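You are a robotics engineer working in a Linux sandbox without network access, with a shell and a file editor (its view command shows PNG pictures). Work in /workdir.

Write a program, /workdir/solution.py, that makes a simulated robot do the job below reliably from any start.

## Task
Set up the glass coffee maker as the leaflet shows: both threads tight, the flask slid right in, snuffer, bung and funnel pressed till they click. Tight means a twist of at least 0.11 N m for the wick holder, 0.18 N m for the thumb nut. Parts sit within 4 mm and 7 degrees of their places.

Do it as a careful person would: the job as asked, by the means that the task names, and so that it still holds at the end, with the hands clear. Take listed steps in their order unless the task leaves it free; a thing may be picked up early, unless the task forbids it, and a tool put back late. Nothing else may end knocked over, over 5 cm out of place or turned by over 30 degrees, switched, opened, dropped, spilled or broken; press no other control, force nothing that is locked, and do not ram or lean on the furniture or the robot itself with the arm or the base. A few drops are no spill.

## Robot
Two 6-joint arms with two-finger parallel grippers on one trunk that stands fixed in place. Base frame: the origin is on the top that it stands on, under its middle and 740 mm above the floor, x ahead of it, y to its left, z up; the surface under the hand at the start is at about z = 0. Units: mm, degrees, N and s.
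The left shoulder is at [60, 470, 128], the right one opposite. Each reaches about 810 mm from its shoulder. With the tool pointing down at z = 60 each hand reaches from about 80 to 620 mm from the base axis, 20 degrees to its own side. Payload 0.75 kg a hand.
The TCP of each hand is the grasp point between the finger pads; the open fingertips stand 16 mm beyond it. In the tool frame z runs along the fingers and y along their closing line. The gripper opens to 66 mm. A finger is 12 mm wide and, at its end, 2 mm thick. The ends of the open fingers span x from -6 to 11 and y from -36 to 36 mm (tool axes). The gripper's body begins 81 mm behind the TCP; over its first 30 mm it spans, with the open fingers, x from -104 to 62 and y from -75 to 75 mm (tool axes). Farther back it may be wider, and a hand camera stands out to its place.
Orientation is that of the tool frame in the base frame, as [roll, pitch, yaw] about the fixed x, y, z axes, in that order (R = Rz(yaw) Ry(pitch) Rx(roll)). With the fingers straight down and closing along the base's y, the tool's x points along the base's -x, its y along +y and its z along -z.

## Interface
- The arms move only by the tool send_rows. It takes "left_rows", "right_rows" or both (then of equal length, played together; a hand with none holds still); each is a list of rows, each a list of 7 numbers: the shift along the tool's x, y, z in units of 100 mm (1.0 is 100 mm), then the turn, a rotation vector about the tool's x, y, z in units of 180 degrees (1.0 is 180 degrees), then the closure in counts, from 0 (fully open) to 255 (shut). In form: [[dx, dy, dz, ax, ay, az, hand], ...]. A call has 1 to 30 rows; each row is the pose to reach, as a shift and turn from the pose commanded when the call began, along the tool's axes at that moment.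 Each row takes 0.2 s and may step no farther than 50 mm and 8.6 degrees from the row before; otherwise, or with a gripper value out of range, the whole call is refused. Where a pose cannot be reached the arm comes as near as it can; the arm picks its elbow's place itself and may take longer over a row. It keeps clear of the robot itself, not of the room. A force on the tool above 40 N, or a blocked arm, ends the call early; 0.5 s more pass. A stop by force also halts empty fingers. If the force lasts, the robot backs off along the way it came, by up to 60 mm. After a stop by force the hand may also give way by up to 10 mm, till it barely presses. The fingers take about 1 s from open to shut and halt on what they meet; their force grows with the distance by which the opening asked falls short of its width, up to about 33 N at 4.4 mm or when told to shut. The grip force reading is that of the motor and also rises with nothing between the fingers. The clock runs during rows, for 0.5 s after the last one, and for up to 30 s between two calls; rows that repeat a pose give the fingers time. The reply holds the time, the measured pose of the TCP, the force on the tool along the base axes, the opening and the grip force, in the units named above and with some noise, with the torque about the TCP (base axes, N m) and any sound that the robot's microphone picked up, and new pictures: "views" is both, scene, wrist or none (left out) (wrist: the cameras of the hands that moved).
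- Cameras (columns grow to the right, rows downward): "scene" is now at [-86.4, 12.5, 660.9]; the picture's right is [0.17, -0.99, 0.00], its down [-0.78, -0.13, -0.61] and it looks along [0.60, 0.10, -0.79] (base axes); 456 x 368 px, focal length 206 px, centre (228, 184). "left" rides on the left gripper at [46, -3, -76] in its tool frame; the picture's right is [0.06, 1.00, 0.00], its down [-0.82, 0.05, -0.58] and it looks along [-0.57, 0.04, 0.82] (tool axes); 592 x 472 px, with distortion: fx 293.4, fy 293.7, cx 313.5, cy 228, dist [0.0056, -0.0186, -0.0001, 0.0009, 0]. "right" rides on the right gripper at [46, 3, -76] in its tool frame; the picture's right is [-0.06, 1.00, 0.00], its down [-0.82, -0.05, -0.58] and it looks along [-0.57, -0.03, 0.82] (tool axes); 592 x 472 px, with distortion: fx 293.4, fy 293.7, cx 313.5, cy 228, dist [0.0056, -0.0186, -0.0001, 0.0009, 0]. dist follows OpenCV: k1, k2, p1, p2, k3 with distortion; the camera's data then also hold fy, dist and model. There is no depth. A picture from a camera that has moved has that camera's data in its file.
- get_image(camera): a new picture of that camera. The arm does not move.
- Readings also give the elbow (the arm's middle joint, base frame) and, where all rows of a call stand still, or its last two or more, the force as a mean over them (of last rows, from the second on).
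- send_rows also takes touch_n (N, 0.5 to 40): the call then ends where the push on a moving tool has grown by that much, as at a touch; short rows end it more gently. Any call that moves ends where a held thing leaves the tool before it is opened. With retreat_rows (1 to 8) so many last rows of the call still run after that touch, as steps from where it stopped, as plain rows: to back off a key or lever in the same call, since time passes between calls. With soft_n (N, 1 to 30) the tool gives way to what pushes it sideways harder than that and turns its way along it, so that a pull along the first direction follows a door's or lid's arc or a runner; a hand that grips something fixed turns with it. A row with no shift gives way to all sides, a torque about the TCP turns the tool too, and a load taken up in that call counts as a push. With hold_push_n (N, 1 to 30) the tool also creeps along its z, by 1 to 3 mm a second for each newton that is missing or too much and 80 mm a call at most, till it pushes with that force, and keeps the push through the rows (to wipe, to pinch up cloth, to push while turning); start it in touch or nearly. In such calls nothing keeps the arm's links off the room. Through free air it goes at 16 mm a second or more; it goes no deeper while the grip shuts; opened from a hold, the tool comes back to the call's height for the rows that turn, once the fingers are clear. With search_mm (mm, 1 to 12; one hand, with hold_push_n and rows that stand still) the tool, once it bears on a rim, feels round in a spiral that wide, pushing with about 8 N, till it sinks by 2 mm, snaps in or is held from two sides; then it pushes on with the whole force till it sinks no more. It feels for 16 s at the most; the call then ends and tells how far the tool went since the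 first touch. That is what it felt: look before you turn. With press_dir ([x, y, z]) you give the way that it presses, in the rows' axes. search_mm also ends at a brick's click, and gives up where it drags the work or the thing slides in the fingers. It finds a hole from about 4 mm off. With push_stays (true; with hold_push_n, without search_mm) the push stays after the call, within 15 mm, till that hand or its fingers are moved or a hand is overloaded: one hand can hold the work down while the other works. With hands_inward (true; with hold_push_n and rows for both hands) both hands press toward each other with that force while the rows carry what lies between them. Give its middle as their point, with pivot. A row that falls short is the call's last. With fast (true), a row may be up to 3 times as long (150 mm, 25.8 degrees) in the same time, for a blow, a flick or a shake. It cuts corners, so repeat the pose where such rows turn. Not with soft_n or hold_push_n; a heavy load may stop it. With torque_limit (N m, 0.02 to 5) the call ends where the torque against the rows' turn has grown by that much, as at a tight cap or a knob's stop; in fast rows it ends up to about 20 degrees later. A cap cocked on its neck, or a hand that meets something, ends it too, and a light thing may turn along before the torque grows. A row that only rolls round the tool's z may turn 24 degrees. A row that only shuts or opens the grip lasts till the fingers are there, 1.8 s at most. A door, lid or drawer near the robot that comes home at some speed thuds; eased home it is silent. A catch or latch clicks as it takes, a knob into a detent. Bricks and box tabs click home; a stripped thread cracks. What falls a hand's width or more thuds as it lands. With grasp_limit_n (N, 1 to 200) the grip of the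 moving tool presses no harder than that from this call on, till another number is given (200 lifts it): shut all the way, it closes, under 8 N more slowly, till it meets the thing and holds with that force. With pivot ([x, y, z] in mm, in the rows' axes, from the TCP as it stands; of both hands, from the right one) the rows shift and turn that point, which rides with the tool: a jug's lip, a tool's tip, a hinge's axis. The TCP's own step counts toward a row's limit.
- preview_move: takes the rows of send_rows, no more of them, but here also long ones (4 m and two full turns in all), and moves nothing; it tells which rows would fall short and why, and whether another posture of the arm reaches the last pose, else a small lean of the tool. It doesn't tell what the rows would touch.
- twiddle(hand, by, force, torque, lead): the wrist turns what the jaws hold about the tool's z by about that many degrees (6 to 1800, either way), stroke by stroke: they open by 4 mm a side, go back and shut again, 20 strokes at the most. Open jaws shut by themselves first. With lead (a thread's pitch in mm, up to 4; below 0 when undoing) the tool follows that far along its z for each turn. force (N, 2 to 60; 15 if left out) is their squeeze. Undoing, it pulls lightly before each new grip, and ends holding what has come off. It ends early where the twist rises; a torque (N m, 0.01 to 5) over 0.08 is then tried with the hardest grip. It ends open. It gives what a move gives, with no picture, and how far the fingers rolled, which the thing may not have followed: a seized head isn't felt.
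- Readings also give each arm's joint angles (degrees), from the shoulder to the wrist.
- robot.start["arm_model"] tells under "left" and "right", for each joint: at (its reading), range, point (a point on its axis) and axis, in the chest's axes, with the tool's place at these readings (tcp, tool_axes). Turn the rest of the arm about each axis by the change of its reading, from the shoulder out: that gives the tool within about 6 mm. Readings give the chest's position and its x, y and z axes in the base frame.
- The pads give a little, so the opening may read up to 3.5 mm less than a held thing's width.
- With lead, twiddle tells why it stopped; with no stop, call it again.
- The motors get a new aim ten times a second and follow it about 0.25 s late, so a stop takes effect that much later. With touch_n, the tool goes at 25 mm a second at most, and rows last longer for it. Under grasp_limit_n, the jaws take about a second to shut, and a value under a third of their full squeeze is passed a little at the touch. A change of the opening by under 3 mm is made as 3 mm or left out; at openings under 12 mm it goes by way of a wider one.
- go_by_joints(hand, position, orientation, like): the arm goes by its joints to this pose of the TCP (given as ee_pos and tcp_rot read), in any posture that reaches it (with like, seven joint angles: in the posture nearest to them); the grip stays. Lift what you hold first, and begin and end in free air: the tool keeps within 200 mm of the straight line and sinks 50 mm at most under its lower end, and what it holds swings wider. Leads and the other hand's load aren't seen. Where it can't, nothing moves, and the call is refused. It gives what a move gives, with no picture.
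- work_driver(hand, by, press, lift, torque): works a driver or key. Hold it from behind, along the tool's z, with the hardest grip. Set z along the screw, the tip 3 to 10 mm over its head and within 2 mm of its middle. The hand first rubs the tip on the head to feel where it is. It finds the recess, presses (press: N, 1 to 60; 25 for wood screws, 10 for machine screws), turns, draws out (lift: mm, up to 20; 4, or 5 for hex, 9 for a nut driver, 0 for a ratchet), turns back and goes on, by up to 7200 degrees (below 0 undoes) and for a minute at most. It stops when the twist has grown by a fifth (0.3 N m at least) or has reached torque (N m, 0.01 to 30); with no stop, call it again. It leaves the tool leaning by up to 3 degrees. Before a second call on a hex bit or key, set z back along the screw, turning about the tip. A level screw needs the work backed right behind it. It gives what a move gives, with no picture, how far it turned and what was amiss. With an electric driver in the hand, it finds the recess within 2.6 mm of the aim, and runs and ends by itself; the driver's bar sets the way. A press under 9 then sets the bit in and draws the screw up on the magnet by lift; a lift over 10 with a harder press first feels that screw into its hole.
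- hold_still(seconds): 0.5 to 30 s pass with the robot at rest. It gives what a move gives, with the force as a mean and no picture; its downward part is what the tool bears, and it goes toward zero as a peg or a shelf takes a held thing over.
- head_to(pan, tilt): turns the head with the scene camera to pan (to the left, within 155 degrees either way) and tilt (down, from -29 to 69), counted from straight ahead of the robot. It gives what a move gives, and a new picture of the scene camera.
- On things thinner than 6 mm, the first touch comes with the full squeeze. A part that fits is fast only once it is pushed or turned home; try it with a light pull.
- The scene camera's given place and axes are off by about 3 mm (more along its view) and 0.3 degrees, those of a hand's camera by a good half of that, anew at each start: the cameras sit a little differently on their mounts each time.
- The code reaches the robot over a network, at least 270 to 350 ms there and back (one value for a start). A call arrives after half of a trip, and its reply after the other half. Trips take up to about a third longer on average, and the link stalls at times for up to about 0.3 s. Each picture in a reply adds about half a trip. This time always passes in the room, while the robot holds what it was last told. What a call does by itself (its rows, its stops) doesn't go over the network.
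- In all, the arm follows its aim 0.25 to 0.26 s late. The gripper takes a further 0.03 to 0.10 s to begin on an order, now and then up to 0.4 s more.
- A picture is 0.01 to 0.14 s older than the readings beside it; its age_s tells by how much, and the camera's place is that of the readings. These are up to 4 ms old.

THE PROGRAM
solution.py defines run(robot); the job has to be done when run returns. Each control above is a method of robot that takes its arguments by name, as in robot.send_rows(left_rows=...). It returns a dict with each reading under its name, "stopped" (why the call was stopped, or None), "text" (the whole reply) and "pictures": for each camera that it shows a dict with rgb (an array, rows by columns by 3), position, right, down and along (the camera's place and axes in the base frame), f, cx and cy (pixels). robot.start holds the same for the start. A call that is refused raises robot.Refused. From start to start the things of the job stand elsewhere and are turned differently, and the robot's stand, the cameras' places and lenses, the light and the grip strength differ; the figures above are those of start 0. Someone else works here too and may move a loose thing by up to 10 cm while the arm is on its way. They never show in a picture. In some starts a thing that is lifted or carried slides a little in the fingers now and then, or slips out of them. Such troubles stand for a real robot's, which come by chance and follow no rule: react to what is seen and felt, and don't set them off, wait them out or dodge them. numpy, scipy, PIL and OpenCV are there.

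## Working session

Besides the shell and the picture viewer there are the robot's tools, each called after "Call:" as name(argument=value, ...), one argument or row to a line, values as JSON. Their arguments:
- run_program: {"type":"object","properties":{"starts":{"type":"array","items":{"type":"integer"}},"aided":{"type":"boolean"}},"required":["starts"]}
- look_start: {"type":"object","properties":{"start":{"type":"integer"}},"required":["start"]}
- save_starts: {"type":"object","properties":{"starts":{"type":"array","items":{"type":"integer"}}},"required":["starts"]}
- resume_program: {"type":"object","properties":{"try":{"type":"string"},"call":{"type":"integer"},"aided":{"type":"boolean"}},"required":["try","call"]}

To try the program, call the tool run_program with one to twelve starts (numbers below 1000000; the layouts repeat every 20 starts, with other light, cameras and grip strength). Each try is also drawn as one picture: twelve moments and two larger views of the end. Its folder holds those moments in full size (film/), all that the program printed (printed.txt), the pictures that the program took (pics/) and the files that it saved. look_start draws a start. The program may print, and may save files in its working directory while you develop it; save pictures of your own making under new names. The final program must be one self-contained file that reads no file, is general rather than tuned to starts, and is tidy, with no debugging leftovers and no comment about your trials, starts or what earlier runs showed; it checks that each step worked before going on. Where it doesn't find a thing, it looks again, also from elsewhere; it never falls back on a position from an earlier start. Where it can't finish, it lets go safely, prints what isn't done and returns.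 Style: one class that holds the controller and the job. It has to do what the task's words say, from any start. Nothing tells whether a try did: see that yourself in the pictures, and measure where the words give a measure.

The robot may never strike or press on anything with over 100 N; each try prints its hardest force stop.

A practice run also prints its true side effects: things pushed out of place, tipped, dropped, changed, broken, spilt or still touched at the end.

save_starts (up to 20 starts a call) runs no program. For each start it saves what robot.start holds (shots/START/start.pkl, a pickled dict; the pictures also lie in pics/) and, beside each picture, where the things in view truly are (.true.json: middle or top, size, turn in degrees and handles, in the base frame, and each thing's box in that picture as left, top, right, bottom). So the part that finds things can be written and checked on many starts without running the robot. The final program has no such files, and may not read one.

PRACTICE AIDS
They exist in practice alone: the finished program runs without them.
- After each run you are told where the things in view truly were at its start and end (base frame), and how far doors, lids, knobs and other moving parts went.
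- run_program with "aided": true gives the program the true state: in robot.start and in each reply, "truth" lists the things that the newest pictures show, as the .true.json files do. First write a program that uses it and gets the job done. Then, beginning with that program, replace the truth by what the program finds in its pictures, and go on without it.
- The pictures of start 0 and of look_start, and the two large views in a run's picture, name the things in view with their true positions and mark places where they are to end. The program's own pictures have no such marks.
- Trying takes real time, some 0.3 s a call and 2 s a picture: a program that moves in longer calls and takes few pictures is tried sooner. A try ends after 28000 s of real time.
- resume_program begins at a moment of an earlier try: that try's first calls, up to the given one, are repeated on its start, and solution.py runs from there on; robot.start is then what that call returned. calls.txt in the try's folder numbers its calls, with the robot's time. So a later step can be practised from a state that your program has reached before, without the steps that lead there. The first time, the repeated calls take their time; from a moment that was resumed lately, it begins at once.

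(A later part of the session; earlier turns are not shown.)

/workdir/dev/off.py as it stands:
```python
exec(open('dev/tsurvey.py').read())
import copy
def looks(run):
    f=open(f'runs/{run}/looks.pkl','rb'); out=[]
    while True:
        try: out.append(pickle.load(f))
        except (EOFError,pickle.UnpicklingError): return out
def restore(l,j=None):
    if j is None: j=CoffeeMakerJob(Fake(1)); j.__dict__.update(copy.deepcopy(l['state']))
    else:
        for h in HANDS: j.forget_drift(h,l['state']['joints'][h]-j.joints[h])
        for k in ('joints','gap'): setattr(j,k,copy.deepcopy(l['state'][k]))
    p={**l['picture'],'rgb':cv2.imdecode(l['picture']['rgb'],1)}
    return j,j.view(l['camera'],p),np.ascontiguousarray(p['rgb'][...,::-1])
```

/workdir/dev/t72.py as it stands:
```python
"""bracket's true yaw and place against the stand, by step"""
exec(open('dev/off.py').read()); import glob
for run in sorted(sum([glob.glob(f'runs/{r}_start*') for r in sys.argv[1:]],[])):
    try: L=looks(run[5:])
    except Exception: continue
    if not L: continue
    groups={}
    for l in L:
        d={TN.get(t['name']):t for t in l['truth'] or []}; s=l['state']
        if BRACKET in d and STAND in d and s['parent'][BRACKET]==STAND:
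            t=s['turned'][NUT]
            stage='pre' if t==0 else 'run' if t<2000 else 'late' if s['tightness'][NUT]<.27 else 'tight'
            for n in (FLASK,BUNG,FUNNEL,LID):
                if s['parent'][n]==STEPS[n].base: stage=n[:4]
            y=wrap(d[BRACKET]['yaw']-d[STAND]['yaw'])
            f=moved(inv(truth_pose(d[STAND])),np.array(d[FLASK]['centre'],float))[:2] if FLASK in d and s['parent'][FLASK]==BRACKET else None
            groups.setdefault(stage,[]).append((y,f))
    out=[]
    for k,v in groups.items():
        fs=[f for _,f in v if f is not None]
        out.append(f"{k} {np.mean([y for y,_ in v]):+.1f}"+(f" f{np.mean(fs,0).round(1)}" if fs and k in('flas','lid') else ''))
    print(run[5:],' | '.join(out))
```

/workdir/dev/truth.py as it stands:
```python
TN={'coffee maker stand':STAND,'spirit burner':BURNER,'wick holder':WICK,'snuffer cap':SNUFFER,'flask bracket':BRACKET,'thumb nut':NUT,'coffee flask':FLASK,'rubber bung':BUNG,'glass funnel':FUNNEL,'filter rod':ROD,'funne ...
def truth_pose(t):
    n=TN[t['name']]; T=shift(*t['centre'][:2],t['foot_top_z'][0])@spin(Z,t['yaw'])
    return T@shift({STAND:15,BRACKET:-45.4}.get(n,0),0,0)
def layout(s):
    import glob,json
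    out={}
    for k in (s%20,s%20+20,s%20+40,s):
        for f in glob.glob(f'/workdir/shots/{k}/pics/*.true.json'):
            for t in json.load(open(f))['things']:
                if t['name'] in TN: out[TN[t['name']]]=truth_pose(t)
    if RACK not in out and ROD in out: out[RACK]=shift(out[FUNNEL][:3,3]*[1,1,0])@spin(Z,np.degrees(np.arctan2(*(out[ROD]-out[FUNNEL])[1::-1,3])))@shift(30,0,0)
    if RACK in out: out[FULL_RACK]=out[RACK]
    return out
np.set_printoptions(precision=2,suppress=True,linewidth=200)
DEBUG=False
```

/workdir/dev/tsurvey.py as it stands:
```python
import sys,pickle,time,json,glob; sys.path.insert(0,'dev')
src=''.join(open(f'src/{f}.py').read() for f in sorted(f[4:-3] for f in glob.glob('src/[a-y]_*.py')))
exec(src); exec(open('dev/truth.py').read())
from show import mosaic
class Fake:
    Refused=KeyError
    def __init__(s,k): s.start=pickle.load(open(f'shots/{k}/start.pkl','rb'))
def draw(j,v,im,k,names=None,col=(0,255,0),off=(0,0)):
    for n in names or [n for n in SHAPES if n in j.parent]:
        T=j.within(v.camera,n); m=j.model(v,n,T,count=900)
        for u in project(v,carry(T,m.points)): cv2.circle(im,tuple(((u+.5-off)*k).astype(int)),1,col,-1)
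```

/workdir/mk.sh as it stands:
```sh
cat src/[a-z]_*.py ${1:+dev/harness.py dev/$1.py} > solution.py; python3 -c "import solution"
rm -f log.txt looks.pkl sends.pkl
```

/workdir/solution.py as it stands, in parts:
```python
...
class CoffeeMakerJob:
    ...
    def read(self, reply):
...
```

Call:
run_program(
  starts=[202,211,302,311,318,303,305,308],
  aided=true,
)

```text
start 202: the program ran to its end; ended at 1632 s after 564 calls; force stops 0; side effects: none; picture: runs/064_start202/film.png
truly, at the start (base frame, mm): coffee maker stand middle [163.0, -26.0, 104.0], turned 71.0 degrees; spirit burner middle [317.0, -198.0, 18.0], turned 99.0 degrees; flask bracket middle [112.0, -303.0, 10.0], turned 91.0 degrees; coffee flask middle [317.0, 217.0, 63.0], turned 73.0 degrees; filter rod middle [150.0, 244.0, 75.0], turned 61.0 degrees; funnel lid middle [323.0, 324.0, 17.0], turned 84.0 degrees; wick holder middle [244.0, -193.0, 14.0], turned 100.0 degrees; snuffer cap middle [251.0, -255.0, 9.0], turned 113.0 degrees; thumb nut middle [290.0, -336.0, 12.0], turned 70.0 degrees; rubber bung middle [328.0, 118.0, 12.0], turned 89.0 degrees; glass funnel middle [111.0, 174.0, 127.0], turned 61.0 degrees; funnel holder middle [122.0, 202.0, 65.0], turned 61.0 degrees
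truly, at the end (base frame, mm): coffee maker stand middle [163.0, -26.0, 104.0], turned 71.0 degrees; spirit burner middle [167.0, -12.0, 24.0], turned -24.0 degrees; flask bracket middle [160.0, -36.0, 185.0], turned 71.0 degrees; coffee flask middle [317.0, 217.0, 63.0], turned 73.0 degrees; filter rod middle [150.0, 244.0, 75.0], turned 61.0 degrees; funnel lid middle [323.0, 324.0, 17.0], turned 84.0 degrees; wick holder middle [167.0, -12.0, 46.0], turned 27.0 degrees; snuffer cap middle [167.0, -12.0, 56.0], turned 95.0 degrees; rubber bung middle [328.0, 118.0, 12.0], turned 89.0 degrees; glass funnel middle [111.0, 174.0, 127.0], turned 61.0 degrees; funnel holder middle [122.0, 202.0, 65.0], turned 61.0 degrees
burn@15 wick@56 screw@94 snuf@191 brac@235 [329] install (thumb nut): the thumb nut slipped out of the fingers
[564] install (thumb nut): the thumb nut is nowhere to be seen
[564] install (thumb nut): no clear way for the left arm
[564] install (thumb nut): no clear way for the left arm
[564] install (thumb nut): no clear way for the left arm
[564] install (thumb nut): no clear way for the left arm
[564] install (thumb nut): no clear way for the left arm
[564] install (thumb nut): no clear way for the left arm
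[564] install (thumb nut): no clear way for the left arm
[564] install (thumb nut): no clear way for the left arm
[564] install (thumb nut): no clear way for the left arm
[564] install (thumb nut): no clear way for the left arm
thum@314 [564] retire (left): no clear way for the left arm
[564] retire (left): no clear way for the left arm
[564] retire (left): no clear way for the left arm
[564] retire (left): no clear way for the left arm
[564] retire (left): no clear way for the left arm
[564] retire (left): no clear way for the left arm
[564] retire (left): no clear way for the left arm
[564] retire (left): no clear way for the left arm
[564] retire (left): no clear way for the left arm
[564] retire (left): no clear way for the left arm
[564] retire (left): no clear way for the left arm
[564] retire (left): no clear way for the left arm
Not done: install (thumb nut), screw (thumb nut), install (flask), push_in (flask), install (bung), install (funnel), install (filter rod), install (lid), retire (left)
end t1632 wall 1350 cpu 396

start 211: the program ran to its end; ended at 1637 s after 792 calls; force stops 0; side effects: none; picture: runs/064_start211/film.png
truly, at the start (base frame, mm): coffee maker stand middle [150.0, -14.0, 104.0], turned 68.0 degrees; spirit burner middle [344.0, -192.0, 18.0], turned 89.0 degrees; flask bracket middle [228.0, -227.0, 10.0], turned 90.0 degrees; coffee flask middle [237.0, 208.0, 63.0], turned 114.0 degrees; filter rod middle [21.0, 271.0, 75.0], turned 122.0 degrees; funnel lid middle [177.0, 331.0, 17.0], turned 96.0 degrees; wick holder middle [347.0, -103.0, 14.0], turned 100.0 degrees; snuffer cap middle [366.0, -291.0, 9.0], turned 75.0 degrees; thumb nut middle [363.0, -340.0, 12.0], turned 57.0 degrees;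 rubber bung middle [331.0, 33.0, 12.0], turned 104.0 degrees; glass funnel middle [64.0, 203.0, 127.0], turned 122.0 degrees; funnel holder middle [45.0, 227.0, 65.0], turned 122.0 degrees
truly, at the end (base frame, mm): coffee maker stand middle [149.0, -14.0, 104.0], turned 67.0 degrees; spirit burner middle [154.0, 0.0, 24.0], turned -28.0 degrees; flask bracket middle [147.0, -25.0, 186.0], turned 65.0 degrees; coffee flask middle [158.0, -2.0, 139.0], turned 97.0 degrees; filter rod middle [158.0, -2.0, 249.0], turned -128.0 degrees; funnel lid middle [157.0, -2.0, 328.0], turned -178.0 degrees; wick holder middle [154.0, 0.0, 46.0], turned 54.0 degrees; thumb nut middle [127.0, -67.0, 207.0], turned -129.0 degrees; rubber bung middle [158.0, -2.0, 201.0], turned 78.0 degrees; glass funnel middle [158.0, -2.0, 209.0], turned -135.0 degrees
burn@15 wick@56 screw@95 snuf@184 brac@227 [297] install (thumb nut): the thumb nut slipped out of the fingers
thum@284 screw@348 flas@488 bung@546 funn@592 filt@695 lid@751 The coffee maker is set up.
end t1637 wall 1489 cpu 216

start 302: the program ran to its end; ended at 1892 s after 854 calls; force stops 0; side effects: none; picture: runs/064_start302/film.png
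truly, at the start (base frame, mm): coffee maker stand middle [163.0, -26.0, 104.0], turned 71.0 degrees; spirit burner middle [317.0, -198.0, 18.0], turned 99.0 degrees; flask bracket middle [112.0, -303.0, 10.0], turned 91.0 degrees; coffee flask middle [317.0, 217.0, 63.0], turned 73.0 degrees; filter rod middle [150.0, 244.0, 75.0], turned 61.0 degrees; funnel lid middle [323.0, 324.0, 17.0], turned 84.0 degrees; wick holder middle [244.0, -193.0, 14.0], turned 100.0 degrees; snuffer cap middle [251.0, -255.0, 9.0], turned 113.0 degrees; thumb nut middle [290.0, -336.0, 12.0], turned 70.0 degrees; rubber bung middle [328.0, 118.0, 12.0], turned 89.0 degrees; glass funnel middle [111.0, 174.0, 127.0], turned 61.0 degrees; funnel holder middle [122.0, 202.0, 65.0], turned 61.0 degrees
truly, at the end (base frame, mm): coffee maker stand middle [163.0, -26.0, 104.0], turned 71.0 degrees; spirit burner middle [168.0, -11.0, 24.0], turned -90.0 degrees; flask bracket middle [160.0, -37.0, 186.0], turned 69.0 degrees; coffee flask middle [170.0, -13.0, 139.0], turned 84.0 degrees; filter rod middle [170.0, -13.0, 249.0], turned 105.0 degrees; funnel lid middle [170.0, -13.0, 328.0], turned 132.0 degrees; thumb nut middle [144.0, -80.0, 207.0], turned -26.0 degrees; rubber bung middle [170.0, -13.0, 201.0], turned 91.0 degrees; glass funnel middle [170.0, -13.0, 209.0], turned 81.0 degrees
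burn@15 wick@58 screw@96 snuf@191 brac@233 thum@313 screw@354 flas@494 bung@550 [600] install (funnel): the funnel is not where it was
[617] install (funnel): the funnel does not show between the fingers
[619] install (funnel): the funnel does not show between the fingers
[621] install (funnel): the funnel does not show between the fingers
[677] install (funnel): the funnel is not where it was
funn@595 filt@757 lid@813 The coffee maker is set up.
end t1892 wall 1654 cpu 272

start 311: the program ran to its end; ended at 1576 s after 748 calls; force stops 0; side effects: none; picture: runs/064_start311/film.png
truly, at the start (base frame, mm): coffee maker stand middle [150.0, -14.0, 104.0], turned 68.0 degrees; spirit burner middle [344.0, -192.0, 18.0], turned 89.0 degrees; flask bracket middle [228.0, -227.0, 10.0], turned 90.0 degrees; coffee flask middle [237.0, 208.0, 63.0], turned 114.0 degrees; filter rod middle [21.0, 271.0, 75.0], turned 122.0 degrees; funnel lid middle [177.0, 331.0, 17.0], turned 96.0 degrees; wick holder middle [347.0, -103.0, 14.0], turned 100.0 degrees; snuffer cap middle [366.0, -291.0, 9.0], turned 75.0 degrees; thumb nut middle [363.0, -340.0, 12.0], turned 57.0 degrees; rubber bung middle [331.0, 33.0, 12.0], turned 104.0 degrees; glass funnel middle [64.0, 203.0, 127.0], turned 122.0 degrees; funnel holder middle [45.0, 227.0, 65.0], turned 122.0 degrees
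truly, at the end (base frame, mm): coffee maker stand middle [149.0, -14.0, 104.0], turned 67.0 degrees; spirit burner middle [155.0, 0.0, 24.0], turned 0.0 degrees; flask bracket middle [146.0, -25.0, 186.0], turned 66.0 degrees; coffee flask middle [156.0, -1.0, 139.0], turned -41.0 degrees; filter rod middle [156.0, -1.0, 249.0], turned -129.0 degrees; funnel lid middle [156.0, -1.0, 328.0], turned 180.0 degrees; thumb nut middle [127.0, -67.0, 207.0], turned 13.0 degrees; rubber bung middle [156.0, -1.0, 201.0], turned 79.0 degrees; glass funnel middle [156.0, -1.0, 209.0], turned -138.0 degrees
burn@16 wick@58 screw@101 snuf@175 [222] install (bracket): the bracket is not where it was
brac@219 thum@273 screw@315 flas@463 bung@519 funn@568 filt@634 lid@707 The coffee maker is set up.
end t1576 wall 1438 cpu 202

start 318: the program ran to its end; ended at 1649 s after 782 calls; force stops 0; side effects: none; picture: runs/064_start318/film.png
truly, at the start (base frame, mm): coffee maker stand middle [166.0, -20.0, 104.0], turned 110.0 degrees; spirit burner middle [371.0, -196.0, 18.0], turned 89.0 degrees; flask bracket middle [194.0, -303.0, 10.0], turned 107.0 degrees; coffee flask middle [345.0, 201.0, 63.0], turned 105.0 degrees; filter rod middle [97.0, 255.0, 75.0], turned 59.0 degrees; funnel lid middle [300.0, 319.0, 17.0], turned 119.0 degrees; wick holder middle [303.0, -113.0, 14.0], turned 99.0 degrees; snuffer cap middle [354.0, -319.0, 9.0], turned 117.0 degrees; thumb nut middle [233.0, -414.0, 12.0], turned 126.0 degrees; rubber bung middle [317.0, 12.0, 12.0], turned 65.0 degrees; glass funnel middle [56.0, 186.0, 127.0], turned 59.0 degrees
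truly, at the end (base frame, mm): coffee maker stand middle [166.0, -20.0, 104.0], turned 110.0 degrees; spirit burner middle [161.0, -6.0, 24.0], turned 118.0 degrees; flask bracket middle [171.0, -31.0, 186.0], turned 109.0 degrees; coffee flask middle [163.0, -7.0, 139.0], turned 62.0 degrees; filter rod middle [163.0, -7.0, 249.0], turned 132.0 degrees; funnel lid middle [163.0, -8.0, 328.0], turned -21.0 degrees; wick holder middle [161.0, -6.0, 46.0], turned -92.0 degrees; thumb nut middle [186.0, -74.0, 207.0], turned 60.0 degrees; rubber bung middle [163.0, -7.0, 201.0], turned 85.0 degrees; glass funnel middle [163.0, -7.0, 209.0], turned 119.0 degrees
burn@15 wick@54 screw@96 snuf@183 brac@227 thum@280 screw@322 [480] install (flask): the flask slipped out of the fingers
flas@466 bung@543 funn@591 filt@665 lid@720 The coffee maker is set up.
end t1649 wall 1465 cpu 195

start 303: the program ran to its end; ended at 1654 s after 779 calls; force stops 0; side effects: none; picture: runs/064_start303/film.png
truly, at the start (base frame, mm): coffee maker stand middle [216.0, -45.0, 104.0], turned 115.0 degrees; spirit burner middle [346.0, -193.0, 18.0], turned 116.0 degrees; flask bracket middle [227.0, -281.0, 10.0], turned 87.0 degrees; coffee flask middle [287.0, 195.0, 63.0], turned 103.0 degrees; filter rod middle [69.0, 225.0, 75.0], turned 109.0 degrees; funnel lid middle [219.0, 372.0, 17.0], turned 122.0 degrees; wick holder middle [356.0, -92.0, 14.0], turned 65.0 degrees; snuffer cap middle [292.0, -339.0, 9.0], turned 91.0 degrees; thumb nut middle [304.0, -394.0, 12.0], turned 92.0 degrees; rubber bung middle [348.0, 106.0, 12.0], turned 98.0 degrees; glass funnel middle [96.0, 150.0, 127.0], turned 109.0 degrees
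truly, at the end (base frame, mm): coffee maker stand middle [217.0, -45.0, 104.0], turned 115.0 degrees; spirit burner middle [210.0, -32.0, 24.0], turned 77.0 degrees; flask bracket middle [222.0, -55.0, 186.0], turned 114.0 degrees; coffee flask middle [211.0, -31.0, 139.0], turned 68.0 degrees; filter rod middle [211.0, -31.0, 249.0], turned -148.0 degrees; funnel lid middle [211.0, -32.0, 328.0], turned -24.0 degrees; wick holder middle [210.0, -32.0, 46.0], turned -173.0 degrees; thumb nut middle [241.0, -97.0, 207.0], turned 129.0 degrees; rubber bung middle [211.0, -31.0, 201.0], turned 129.0 degrees; glass funnel middle [211.0, -31.0, 209.0], turned 57.0 degrees
burn@20 [65] install (wick holder): the wick holder is not where it was
wick@62 screw@114 snuf@194 brac@242 thum@295 screw@337 flas@484 bung@539 funn@584 [660] install (filter rod): the filter rod is not where it was
filt@655 lid@719 The coffee maker is set up.
end t1653 wall 1454 cpu 212

start 305: the program ran to its end; ended at 1830 s after 836 calls; force stops 0; side effects: none; picture: runs/064_start305/film.png
truly, at the start (base frame, mm): coffee maker stand middle [191.0, 31.0, 104.0], turned 77.0 degrees; spirit burner middle [157.0, -135.0, 18.0], turned 64.0 degrees; flask bracket middle [159.0, -255.0, 10.0], turned 65.0 degrees; coffee flask middle [337.0, 207.0, 63.0], turned 99.0 degrees; filter rod middle [172.0, 324.0, 75.0], turned 56.0 degrees; funnel lid middle [336.0, 353.0, 17.0], turned 65.0 degrees; wick holder middle [325.0, -195.0, 14.0], turned 65.0 degrees; snuffer cap middle [363.0, -261.0, 9.0], turned 90.0 degrees; thumb nut middle [235.0, -413.0, 12.0], turned 70.0 degrees; rubber bung middle [308.0, 14.0, 12.0], turned 84.0 degrees; glass funnel middle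 [127.0, 258.0, 127.0], turned 56.0 degrees; funnel holder middle [141.0, 285.0, 65.0], turned 56.0 degrees
truly, at the end (base frame, mm): coffee maker stand middle [186.0, 31.0, 104.0], turned 76.0 degrees; spirit burner middle [189.0, 46.0, 24.0], turned -28.0 degrees; flask bracket middle [184.0, 20.0, 186.0], turned 75.0 degrees; coffee flask middle [190.0, 45.0, 139.0], turned -43.0 degrees; filter rod middle [189.0, 45.0, 249.0], turned 95.0 degrees; funnel lid middle [189.0, 45.0, 328.0], turned -82.0 degrees; wick holder middle [189.0, 46.0, 46.0], turned 144.0 degrees; snuffer cap middle [189.0, 46.0, 56.0], turned 148.0 degrees; thumb nut middle [172.0, -25.0, 207.0], turned 122.0 degrees; rubber bung middle [190.0, 45.0, 201.0], turned 139.0 degrees; glass funnel middle [190.0, 45.0, 209.0], turned 125.0 degrees
burn@19 wick@87 screw@141 snuf@233 brac@280 thum@333 screw@373 [528] install (flask): the flask is not where it was
flas@520 bung@620 funn@665 filt@733 lid@792 The coffee maker is set up.
end t1830 wall 1583 cpu 262

start 308: the program ran to its end; ended at 1692 s after 784 calls; force stops 0; side effects: none; picture: runs/064_start308/film.png
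truly, at the start (base frame, mm): coffee maker stand middle [161.0, -62.0, 104.0], turned 97.0 degrees; spirit burner middle [297.0, -263.0, 18.0], turned 88.0 degrees; flask bracket middle [82.0, -257.0, 10.0], turned 119.0 degrees; coffee flask middle [177.0, 122.0, 63.0], turned 79.0 degrees; filter rod middle [63.0, 293.0, 75.0], turned 90.0 degrees; funnel lid middle [268.0, 313.0, 17.0], turned 114.0 degrees; wick holder middle [230.0, -251.0, 14.0], turned 93.0 degrees; snuffer cap middle [186.0, -210.0, 9.0], turned 109.0 degrees; thumb nut middle [329.0, -404.0, 12.0], turned 73.0 degrees; rubber bung middle [290.0, 71.0, 12.0], turned 97.0 degrees; glass funnel middle [63.0, 213.0, 127.0], turned 90.0 degrees; funnel holder middle [59.0, 243.0, 65.0], turned 90.0 degrees
truly, at the end (base frame, mm): coffee maker stand middle [161.0, -62.0, 104.0], turned 97.0 degrees; spirit burner middle [159.0, -47.0, 24.0], turned 52.0 degrees; flask bracket middle [163.0, -73.0, 186.0], turned 96.0 degrees; coffee flask middle [160.0, -47.0, 139.0], turned -135.0 degrees; filter rod middle [160.0, -47.0, 249.0], turned 1.0 degrees; funnel lid middle [161.0, -47.0, 328.0], turned 152.0 degrees; wick holder middle [159.0, -47.0, 46.0], turned 77.0 degrees; thumb nut middle [168.0, -119.0, 207.0], turned -172.0 degrees; rubber bung middle [160.0, -47.0, 201.0], turned 92.0 degrees; glass funnel middle [160.0, -47.0, 209.0], turned -160.0 degrees
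[29] install (burner): the burner slipped out of the fingers
burn@15 wick@81 screw@127 snuf@211 brac@254 thum@306 screw@351 flas@498 bung@557 funn@605 filt@685 lid@744 The coffee maker is set up.
end t1692 wall 1490 cpu 208
```

```bash
cd /workdir && sh mk.sh && cmp solution.py old/final1.py && echo restored; python3 dev/t72.py 064 2>&1 | cut -c1-200; cat lg; W=190 ./lg 064_start202 318 332 "bracket|burner|wick|snuffer|flask|bung|funnel|lid|rod|rack|stand" | head -50
```

```text
restored
064_start202 pre +0.0
064_start211 pre -0.7 | run -0.1 | tight -2.0 | flas -2.0 f[-0.5 -3.6] | bung -2.0 | funn -2.0 | lid -2.0 f[-0.4 -3.6]
064_start302 pre +0.0 | run -0.1 | tight -1.2 | flas -2.0 f[-0.8 -1.4] | bung -2.0 | funn -2.0 | lid -2.0 f[-0.4 -2.4]
064_start303 pre +0.0 | run +0.0 | late +0.0 | tight -1.0 | flas -1.0 f[-1.6  0.4] | bung -1.0 | funn -1.0 | lid -1.0 f[ 0.2 -0.5]
064_start305 pre +0.0 | run +0.0 | late +0.0 | tight -1.0 | flas -1.0 f[ 0.4 -0.5] | bung -1.0 | funn -1.0 | lid -1.0 f[-0.4 -0.5]
064_start308 pre +0.0 | run +0.0 | late +0.0 | tight -1.0 | flas -1.0 f[-1.1 -1.7] | bung -1.0 | funn -1.0 | lid -1.0 f[ 0.  -0.8]
064_start311 pre +0.0 | run -0.1 | tight -1.0 | flas -1.0 f[-0.8 -1.8] | bung -1.0 | funn -1.0 | lid -1.0 f[-0.3 -1.4]
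064_start318 pre +0.0 | run +0.0 | late +0.0 | tight -1.0 | flas -1.0 f[-1.4 -0.7] | bung -1.0 | funn -1.0 | lid -1.0 f[-1.8 -1.6]
#!/bin/sh
# lg RUN A B [regex of lines to drop]
awk -v a=$2 -v b=$3 '/^[0-9]+ /{on=($1>=a&&$1<=b)} on' runs/$1/log.txt | grep -v -E "^      (${4:-lost})" | sed -E 's/(_run_module_as_main|_run_code|go_to_best|follow)\///g; s/\/drive//; s/ +/ /g' | cut -c1-${W:-150}
318 t662 fetch/pick/glide r n11 p[ 289.2 -340.5 43.1] F[ 0.1 -0.1 -1. ] T[ 0.02 -0.03 -0.05] g51.1
319 LOOK 68 right fetch/pick/confirm
 thumb nut ok n172 fit0.63 ev38 chi3 d135 mv[-0.6 0.5 -1.3 -0.7 -0.6 0. ] err[ 7.2 1.2 -0.9] tilt 0.1/0
320 t664 fetch/pick/feed/inch r n2 p[ 289.7 -340.2 39.3] F[0.9 1.2 0.8] T[-0.04 0.02 -0.03] g51.1
321 t665 fetch/pick/feed/inch r n2 p[ 290.2 -340.1 36. ] F[ 0.7 -0.1 2.1] T[-0.05 0.05 -0.02] g51.1
322 t667 fetch/pick/feed/inch r n2 p[ 289.7 -340.2 32.1] F[0.7 0.3 1.7] T[-0.01 -0.01 0. ] g51.1
323 t668 fetch/pick/feed/inch r n2 p[ 289.8 -339.8 28.8] F[ 0.4 -0.3 2. ] T[ 0.04 -0.02 0.03] g51.1
324 t669 fetch/pick/feed/inch r n2 p[ 290.4 -339.6 26.5] F[0.3 0.7 1.9] T[-0.01 0.03 0. ] g51.1
325 t670 fetch/pick/feed/inch r n2 p[ 290. -339.9 23.3] F[ 1.2 -0.2 2.2] T[-0.01 0.09 0.01] g51.1
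326 t672 fetch/pick/shut_on/grip r n1 p[ 289.7 -340.5 22.3] F[ 1. -1.3 4.3] T[-0.06 -0.1 0.02] g26.4
327 t675 fetch/pick/glide r n10 p[ 289.8 -340. 61.9] F[ 1.5 -0.7 -0.8] T[0. 0.02 0.01] g26.4
328 LOOK 69 right fetch/pick/check_load
 thumb nut ok n123 fit0.67 ev23 chi1 d116 mv[-0.7 0.5 -1.3 -0.3 -0.1 0. ] err[ 6.2 2.6 -0.9] tilt 0.3/0
329 t678 install/fetch/bring_up r n26 p[ 279.2 -292.1 112.4] F[ 0.1 -0.9 -2.6] T[ 0.03 -0.01 0.05] g0.0 
 ~ stopped in row 5 (right hand): the held thing left the tool; the commanded pose is now the measured one
!!! the thumb nut slipped out of the fingers ['step', 'install', 'fetch', 'bring_up', 'go_to_best', 'go_to_best', 'follow', 'drive', 'send', 'send', 'mind_load']
=== install thumb nut call 329 t678 wall 576 cpu 94
330 t684 seek/haunts/park r n25 p[ 402.2 -274.8 402.7] F[-0.2 -0.5 -2. ] T[-0.06 0.02 -0.08] g0.0
 went right chart[ 30. 400. 280. 0. 0. 20.] cost 3 cpu 0.1
331 LOOK 70 scene install/seek/haunts
 filter rod ok n82 fit0.67 ev12 chi0 d726 mv[ 0.6 -0.7 -0.3 -0.4 -0. -0.1] err[ 5.9 2. -1.4] tilt 0.7/0
 lost ['thumb nut'] found []
332 t691 install/seek/overlook/grip r n1 p[ 402.5 -274.1 403.5] F[2. 1.1 2.1] T[-0.04 0.06 -0.01] g66.0
```

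View /workdir/runs/064_start202/film.png

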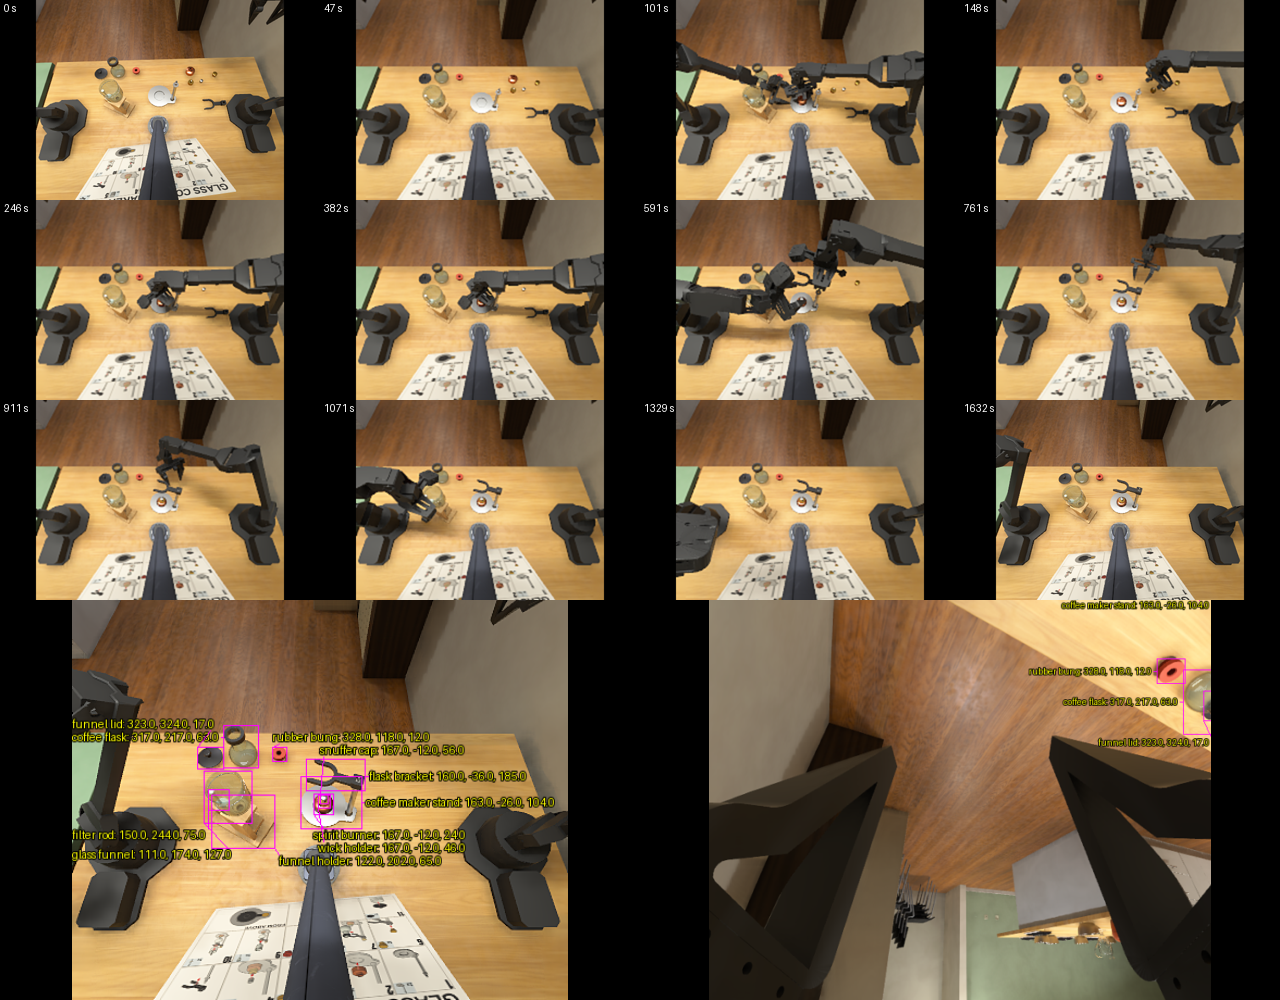

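```bash
cd /workdir && cat dev/off.py; cat > dev/t73.py <<'EOF'
exec(open('dev/off.py').read())
L=looks(sys.argv[1]); n=TN[sys.argv[2]]; c0=int(sys.argv[3])
for i,l in enumerate(L):
    if l['call']>=c0:
        for t in l['truth'] or []:
            if t['name']==sys.argv[2]: print(i,l['call'],l['camera'],t['centre'],t['tilt'],t.get('box'))
print(len(L),'looks')
EOF
python3 dev/t73.py 064_start202 "thumb nut" 327 | head -20; grep -n "heard\|~" runs/064_start202/log.txt | tail -8 | cut -c1-200; W=170 ./lg 064_start202 552 564 "bracket|burner|wick|snuffer|flask|bung|funnel|lid|filter|rack|stand|lost" | head -30; sed -n 1328,1454p solution.py
```

```text
exec(open('dev/tsurvey.py').read())
import copy
def looks(run):
    f=open(f'runs/{run}/looks.pkl','rb'); out=[]
    while True:
        try: out.append(pickle.load(f))
        except (EOFError,pickle.UnpicklingError): return out
def restore(l,j=None):
    if j is None: j=CoffeeMakerJob(Fake(1)); j.__dict__.update(copy.deepcopy(l['state']))
    else:
        for h in HANDS: j.forget_drift(h,l['state']['joints'][h]-j.joints[h])
        for k in ('joints','gap'): setattr(j,k,copy.deepcopy(l['state'][k]))
    p={**l['picture'],'rgb':cv2.imdecode(l['picture']['rgb'],1)}
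    return j,j.view(l['camera'],p),np.ascontiguousarray(p['rgb'][...,::-1])
69 328 right [290.0, -337.0, 51.0] 0 None
70 331 scene [257.0, -354.0, 12.0] 180 None
71 334 right [257.0, -354.0, 12.0] 180 None
72 336 right [257.0, -354.0, 12.0] 180 None
73 339 right [257.0, -354.0, 12.0] 180 None
74 341 right [257.0, -354.0, 12.0] 180 None
75 350 right [258.0, -353.0, 52.0] 180 None
76 364 right [239.0, -98.0, 13.0] 69 None
77 367 scene [239.0, -98.0, 13.0] 69 None
78 370 right [239.0, -98.0, 13.0] 69 None
79 373 left [239.0, -98.0, 13.0] 69 None
80 376 right [239.0, -98.0, 13.0] 69 None
81 380 left [239.0, -98.0, 13.0] 69 None
82 382 left [239.0, -98.0, 13.0] 69 None
83 384 left [239.0, -98.0, 13.0] 69 None
84 386 left [239.0, -98.0, 13.0] 69 None
85 389 right [239.0, -98.0, 13.0] 69 None
86 392 left [239.0, -98.0, 13.0] 69 None
87 395 right [239.0, -98.0, 13.0] 69 None
88 397 right [239.0, -98.0, 13.0] 69 None
489:   ~ heard: snap
677:   ~ stopped in row 5 (right hand): the held thing left the tool; the commanded pose is now the measured one
552 t1589 seek/overlook/peer l n6 p[-240.1 264.5 347.4] F[ 0.5 0.5 -0.6] T[ 0.03 -0.05 0. ] g66.0
 went left chart[-145. 371. 218. 115. 0. -35.] cost 31 cpu 2.2
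553 LOOK 139 left seek/overlook/peer
554 t1598 seek/overlook/peer l n30 p[240.7 497.4 385.3] F[2.3 0. 2.7] T[ 0. -0.09 0. ] g66.0
555 t1604 seek/overlook/peer l n29 p[-15. 586.1 193.3] F[-0.9 1. -0.7] T[ 0.01 -0.03 0. ] g66.0
 went left chart[127. 147. 67. 113. 0. -5.] cost 14 cpu 0.7
556 LOOK 140 left seek/overlook/peer
557 t1610 seek/overlook/peer l n14 p[-68. 547.8 168.7] F[ 0.5 1. -1.4] T[0. 0.04 0.05] g66.0
 went left chart[150. 161. 45. 60. 0. 15.] cost 8 cpu 1.7
558 LOOK 141 left seek/overlook/peer
559 t1615 seek/overlook/peer l n13 p[-25.6 561.9 184.1] F[ 0. 0.2 -0.5] T[-0.01 -0.01 -0.01] g66.0
 went left chart[136. 134. 59. 44. 0. 5.] cost 7 cpu 0.1
560 LOOK 142 left seek/overlook/peer
561 t1621 seek/overlook/peer l n19 p[-131.2 491.1 126.7] F[-0.2 2.1 -0.4] T[0. 0.03 0.06] g66.0
 went left chart[172. 204. 4. 38. 0. 45.] cost 26 cpu 0.1
562 LOOK 143 left seek/overlook/peer
563 t1632 seek/overlook/peer l n12 p[-90.3 531.1 147.6] F[ 0.1 -0.2 -0.2] T[-0.01 0.02 -0.04] g66.0
 went left chart[158. 174. 26. 37. 0. 25.] cost 10 cpu 5.4
564 LOOK 144 left seek/overlook/peer
!!! the thumb nut is nowhere to be seen ['step', 'install', 'fetch', 'pick', 'seek']
=== install thumb nut call 564 t1632 wall 1205 cpu 290
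!!! no clear way for the left arm ['step', 'install', 'seek', 'haunts', 'park', 'go_to_best', 'go_to_best']
=== install thumb nut call 564 t1632 wall 1211 cpu 295
!!! no clear way for the left arm ['step', 'install', 'seek', 'haunts', 'park', 'go_to_best', 'go_to_best']
=== install thumb nut call 564 t1632 wall 1217 cpu 300
!!! no clear way for the left arm ['step', 'install', 'seek', 'haunts', 'park', 'go_to_best', 'go_to_best']
=== install thumb nut call 564 t1632 wall 1222 cpu 305
!!! no clear way for the left arm ['step', 'install', 'seek', 'haunts', 'park', 'go_to_best', 'go_to_best']
=== install thumb nut call 564 t1632 wall 1230 cpu 310
!!! no clear way for the left arm ['step', 'install', 'seek', 'haunts', 'park', 'go_to_best', 'go_to_best']
    def follow(self, hand, way):
        """Go along a charted way, slowly at both ends."""
        dense = np.vstack([way[:1]] + [np.linspace(a, b, 41)[1:] for a, b in zip(way, way[1:])])
        tools = unchart(self.shoulder[hand], dense)
        path, steps = self.solve(hand, tools), six_of(inv(tools[:-1]) @ tools[1:])
        effort = np.max([norm(steps[:, :3]) / 30, norm(steps[:, 3:]) / 6, np.abs(np.diff(path, axis=0)).max(1) / 7], 0)
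        gone = np.r_[0, np.cumsum(effort + 1e-9)]
        count = int(gone[-1]) + 4
        pace = np.minimum(np.minimum(np.arange(1, count + 1) / 2, np.arange(count, 0, -1) / 4), 1)
        marks = np.cumsum(pace) / pace.sum() * gone[-1]
        self.drive(hand, np.stack([np.interp(marks, gone, angles) for angles in path.T], -1))

    def sprout(self, hand, roots, goals, freely):
        """Charted poses a random step up from some roots and toward some goals; a load is kept level if it can be."""
        shoulder, empty = self.shoulder[hand], not self.held(hand)
        steps = self.random.normal(size=roots.shape) * [6, 50, 50, 15, 0, 15 * (empty or freely)]
        steps[:, 2] += np.clip(270 - roots[:, 2], -30, 90)
        shoots = roots + steps * self.random.uniform(0, 1.4, (len(roots), 1))
        shares = self.random.uniform(0, 1, roots.shape)
        if empty and self.random.random() < 0.5:
            joints, ends = inverse(shoulder, unchart(shoulder, np.array([shoots, goals])))
            joints = np.clip(joints + (ends - joints) * shares ** 3 / 2, JOINT_LOW + 6, JOINT_HIGH - 6)
            return chart(shoulder, links(shoulder, joints)[:, 6])
        return shoots + (goals - shoots) * shares ** 4

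    def route(self, hand, goal, margin=18.0):
        """Charted corners of a short, clear way to a pose, or None: trees grow from both ends till they meet."""
        shoulder = self.shoulder[hand]
        ends = np.array([chart(shoulder, self.pose(hand)), chart(shoulder, goal)])

        def rooms(charted):
            joints = self.solve(hand, unchart(shoulder, charted))
            return np.minimum(self.clearance(hand, joints).min(1), margin + 4 * joint_room(joints))

        at_ends = rooms(ends)

        def clear(starts, stops):
            """The margin may dwindle toward an end that lies close to something."""
            verdicts = np.ones(len(starts), bool)
            for spacing in (70, 10):
                legs = [np.linspace(a, b, int(norm((b - a) * CHART_SCALE) / spacing) + 3)
                        for a, b in zip(starts[verdicts], stops[verdicts])]
                if legs:
                    path = np.vstack(legs)
                    needed = (at_ends[:, None] - 1 + 0.15 * cdist(ends * CHART_SCALE, path * CHART_SCALE)).min(0)
                    verdicts[verdicts] = np.logical_and.reduceat(rooms(path) >= np.minimum(margin, needed),
                                                                 np.cumsum([0] + [len(leg) for leg in legs[:-1]]))
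            return verdicts

        trees, tried = ([ends[:1]], [ends[1:]]), set()
        for attempt in range(30):
            tips = [np.array([way[-1] for way in tree]) for tree in trees]
            lengths = [np.array([norm(np.diff(way, axis=0) * CHART_SCALE).sum() for way in tree]) for tree in trees]
            cost = cdist(tips[0] * CHART_SCALE, tips[1] * CHART_SCALE) + lengths[0][:, None] + lengths[1]
            cost *= self.random.uniform(1, 1 + attempt / 8, cost.shape)
            pairs = [pair for pair in zip(*np.unravel_index(cost.argsort(None), cost.shape)) if pair not in tried][:24]
            tried.update(pairs)
            first, second = np.array(pairs, int).reshape(-1, 2).T
            for index in np.flatnonzero(clear(tips[0][first], tips[1][second])):
                way, kept = np.vstack([trees[0][first[index]], trees[1][second[index]][::-1]]), [0]
                while kept[-1] < len(way) - 1:
                    later = np.arange(kept[-1] + 1, len(way))
                    kept.append(later[clear(way[[kept[-1]] * len(later)], way[later])].max(initial=later[0]))
                return way[kept]
            for tree, own, others in zip(trees, tips, tips[::-1]):
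                roots = self.random.integers(len(tree), size=16)
                shoots = self.sprout(hand, own[roots], self.random.choice(others, 16), attempt > 6)
                tree += [np.vstack([tree[root], shoot])
                         for root, shoot, fine in zip(roots, shoots, clear(own[roots], shoots)) if fine]
        return None

    def limbs(self, hand, joints, riders=np.zeros((0, 4))):
        """Centres and radii of balls that cover an arm and its hand, and of those that ride on the tool."""
        frames, balls = self.true_links(hand, joints), np.vstack([HAND_BALLS, riders])
        arm = np.stack([moved(frames[..., link, :, :], centre) for link, centre, _ in ARM_BALLS], -2)
        return (np.concatenate([arm, carry(frames[..., 6, :, :], balls[:, :3])], -2),
                np.r_[[radius for _, _, radius in ARM_BALLS], balls[:, 3]])

    def riders(self, hand, gap=None, ignore=()):
        """Balls that cover the fingers and what they hold."""
        load = [carry(self.within(hand, name), HULLS[name]) for name in self.family(hand)[1:] if name not in ignore]
        return np.vstack([finger_balls(self.gap[hand] if gap is None else gap)]
                         + [np.c_[points, np.ones(len(points))] for points in load])

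    def clearance(self, hand, joints, riders=None, ignore=(), partner=None):
        """For each posture and ball of an arm, its room from anything else; the bulky balls keep more.

        Walls may stand beside and behind the table. The other arm is taken in the partner's postures, else as it is.
        """
        centres, radii = self.limbs(hand, joints, self.riders(hand) if riders is None else riders)
        radii[:ARM_END] += 8
        radii[ARM_END:HAND_END] += 2
        x, y, z = np.moveaxis(centres, -1, 0)
        room = np.min([x - self.rear, y - self.sides[0] + OVERHANG, self.sides[1] + OVERHANG - y, z], 0) - radii
        things = [(SHAPES[name], self.pose(name), BULK[name], 0) for name in THINGS
                  if name not in (*ignore, *self.family(hand))]
        things += [(TRUNK, np.eye(4), 700, 0)]
        things += [(ARM_BASE, shift(self.shoulder[side] * [1, 1, 0]), 200, ARM_END * (side == hand)) for side in HANDS]
        for solids, pose, size, first in things:
            near = norm(centres - pose[:3, 3]) < size + radii + 30
            near[:, :first] = False
            gaps = distance_to(solids, carry(inv(pose), centres[near])) - radii[np.nonzero(near)[1]]
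            room[near] = np.minimum(room[near], gaps)
        room = np.minimum(room, beyond(self.leaflet, centres) - radii)
        body, upper = slice(ARM_END, HAND_END), slice(0, ARM_END - 6, 2)
        own = norm(centres[:, body, None] - centres[:, None, upper]) - radii[upper]
        room[:, body] = np.minimum(room[:, body], own.min(-1) - radii[body] + 10)
        for posture in [self.joints[OTHER[hand]]] if partner is None else partner:
            others, sizes = self.limbs(OTHER[hand], posture, finger_balls(self.gap[OTHER[hand]]))
            near = norm(centres[..., None, :] - others[[6, 14, ARM_END + 3]]).min(-1) < 280
            apart = (cdist(centres[near], others) - sizes).min(-1) - radii[np.nonzero(near)[1]] - 8
            room[near] = np.minimum(room[near], apart)
        return room

    def trouble(self, hand, poses, **surroundings):
        """For each row of tool poses, how near its worst one comes to a joint's end or to anything else."""
        joints = self.solve(hand, poses)
        slack = joint_room(joints).min(1)
        costs = np.where(slack > 0, 15 * np.exp(-np.abs(slack) / 3), np.inf)
        for first in range(0, (slack > 0).sum(), 50):
            rows = np.flatnonzero(slack > 0)[first:first + 50]
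            room = self.clearance(hand, joints[rows].reshape(-1, 6), **surroundings)
            room[:, HAND_END:] += 5 * (room[:, HAND_END:] > 0)
            room = room.reshape(len(rows), -1)
            costs[rows] += np.where(room.min(1) > 0, np.sqrt((3000 * np.exp(-np.abs(room) / 2.5)).sum(1)), np.inf)
        return costs
```

```bash
cd /workdir && W=175 ./lg 064_start202 349 382 "bracket|burner|wick|snuffer|flask|bung|funnel|lid|filter|rack" | grep -v "inch" | head -48; cat dev/t60.py; python3 dev/t60.py 064_start202 "thumb nut" 76 81 2>&1 | tail -3
```

```text
349 t727 fetch/pick/glide r n10 p[ 260.8 -354.9 60.3] F[ 1.6 3. -1.9] T[-0.07 0.02 0. ] g26.4
350 LOOK 75 right fetch/pick/check_load
 thumb nut ok n229 fit0.61 ev34 chi0 d88 mv[ 0.2 0.2 -1.2 0.2 0.2 0. ] err[7.5 1.3 0.4] tilt 179.7/180
351 t742 install/fetch/set_down r n27 p[ 241.7 -103.2 73.8] F[ 1.1 0.1 -1.6] T[-0.05 -0.11 0. ] g26.4
 went right chart[ 64. 415. -59. 96. -0. 55.] cost 22 cpu 0.0
352 t745 set_down/lower/glide r n9 p[ 240.7 -104.4 35. ] F[-0.7 -0.5 -1. ] T[ 0.05 -0.05 -0.02] g26.4
361 t756 fetch/set_down/lower/press r n4 p[ 242.3 -101.1 24.2] F[ 1.8 0.8 -1.6] T[-0.08 0.02 0.06] g26.4
362 t758 fetch/set_down/lower/grip r n1 p[ 242.4 -101. 24.4] F[ 1.1 1.1 -1.4] T[-0.03 -0.07 -0.04] g51.4
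363 t761 set_down/lower/glide r n12 p[ 269.5 -111.1 82.1] F[-1.8 -1.1 -0.8] T[ 0.05 0.01 -0.06] g51.4
364 LOOK 76 right fetch/set_down/lower
 stand ok n400 fit0.67 ev34 chi2 d242 mv[-0.4 1.4 0.2 -0. 0. 0.1] err[ 7.1 2.1 -1.3] tilt 0.1/0 yaw 0.3
 lost ['thumb nut'] found []
365 t773 seek/haunts/park r n30 p[ 381.3 -415.7 403.4] F[-2.7 0. -3.9] T[ 0.01 -0.09 0.11] g51.4
366 t774 seek/haunts/park r n3 p[ 380.5 -415.3 403.6] F[-1. -0.5 -3.3] T[-0.05 -0.08 0. ] g51.4
 went right chart[ 10. 330. 280. 0. 0. 20.] cost 0 cpu 0.1
367 LOOK 77 scene pick/seek/haunts
 stand ok n234 fit0.83 ev40 chi1 d706 mv[ 0.6 -0.4 -0.6 -0.1 -0.1 -0. ] err[ 6.9 2. -1.3] tilt 0.1/0 yaw 0.3
 lost ['thumb nut'] found []
368 t780 pick/seek/overlook/grip r n1 p[ 381.7 -416.1 404.2] F[ 2.4 -0.4 2.2] T[-0.02 0.04 0.05] g66.0
369 t787 seek/overlook/peer r n26 p[ 261.8 -151.6 191.4] F[2.1 3.7 1. ] T[-0.04 0.02 0. ] g66.0
 went right chart[ 58. 384. 66. 62. 0. 5.] cost 3 cpu 0.0
370 LOOK 78 right seek/overlook/peer
 stand ok n378 fit0.70 ev36 chi0 d344 mv[-0.2 -0.1 0.3 -0. -0.1 0.1] err[ 7. 2. -1.3] tilt 0.1/0 yaw 0.3
 lost ['thumb nut'] found []
371 t798 seek/overlook/park r n26 p[ 450.3 -403.2 404. ] F[4.8 0.3 2.6] T[-0.02 -0.01 0. ] g66.0
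 went right chart[ 10. 400. 280. 0. 0. 20.] cost 1 cpu 0.1
372 t804 seek/overlook/peer l n26 p[206.6 316.5 201.7] F[-0.6 0.2 0.3] T[0.02 0.03 0.05] g66.0
 went left chart[-45. 219. 72. -75. 0. 5.] cost 4 cpu 0.0
373 LOOK 79 left seek/overlook/peer
 stand ok n269 fit0.84 ev36 chi4 d464 mv[-0.4 -0.4 0.9 0.1 0.2 -0.2] err[ 7.4 1.8 -1.2] tilt 0.1/0 yaw 0.2
 lost ['thumb nut'] found []
374 t814 seek/overlook/park l n26 p[379.4 409.9 405.1] F[1.9 0.2 1.9] T[ 0.03 0.03 -0.03] g66.0
 went left chart[-10. 330. 280. 0. 0. 20.] cost 0 cpu 0.0
375 t821 seek/overlook/peer r n29 p[ 94.3 -23.4 200.1] F[ 0.4 -2.5 -1.8] T[ 0.01 -0.04 0. ] g66.0
 went right chart[ 86. 459. 73. -131. 0. 5.] cost 5 cpu 0.2
376 LOOK 80 right seek/overlook/peer
 stand ok n388 fit0.72 ev42 chi1 d302 mv[-0.2 0.3 -0.5 -0.1 0.1 -0.3] err[ 7.3 1.7 -1.2] tilt 0.1/0 yaw 0.2
 lost ['thumb nut'] found []
377 t832 seek/overlook/park r n30 p[ 446.2 -403.2 405.5] F[0.5 0.1 1.2] T[-0.03 -0.02 -0.02] g66.0
 went right chart[ 10. 400. 280. 0. 0. 20.] cost 1 cpu 0.3
378 t840 seek/overlook/peer l n30 p[230.1 276.7 199.2] F[ 2.3 -1.8 0.8] T[0.01 0.04 0.06] g66.0
379 t841 seek/overlook/peer l n3 p[230.1 276. 199.1] F[-0.2 -0.7 0. ] T[0.02 0.05 0.01] g66.0
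 went left chart[ -47. 265. 68. -118. 0. 5.] cost 4 cpu 0.0
380 LOOK 81 left seek/overlook/peer
 stand ok n80 fit0.88 ev10 chi4 d417 mv[ 0.2 -1.1 0.7 -0.2 -0.1 0. ] err[ 7.5 1.6 -1.2] tilt 0.1/0 yaw 0.2
 lost ['thumb nut'] found []
381 t850 seek/overlook/peer l n20 p[169.1 300.2 208.2] F[-1. 1. -0.6] T[-0.05 -0.04 -0.02] g66.0
 went left chart[-56. 211. 81. -34. 0. -5.] cost 3 cpu 0.0
exec(open('dev/off.py').read())
L=looks(sys.argv[1]); a,b=int(sys.argv[3]),int(sys.argv[4]); ims=[]
for l in L:
    if a<=l['call']<=b:
        t=[t for t in l['truth'] or [] if sys.argv[2] in t['name'] and 'brack' not in t['name']]
        print(l['call'],l['camera'],[(x['centre'],x['tilt']) for x in t])
        im=cv2.imdecode(l['picture']['rgb'],1)[...,::-1]; im=cv2.resize(im if l['camera']=='scene' else im[::-1,::-1],(444,354)); cv2.putText(im,str(l['call']),(5,20),0,.7,(0,255,255),2); ims.append(im)
ims=ims[:9]
while len(ims)%3: ims.append(ims[0]*0)
cv2.imwrite('pics/a.png',np.vstack([np.hstack(ims[i:i+3]) for i in range(0,len(ims),3)]))
80 right [([290.0, -336.0, 12.0], 0)]
81 left [([290.0, -336.0, 12.0], 0)]
```

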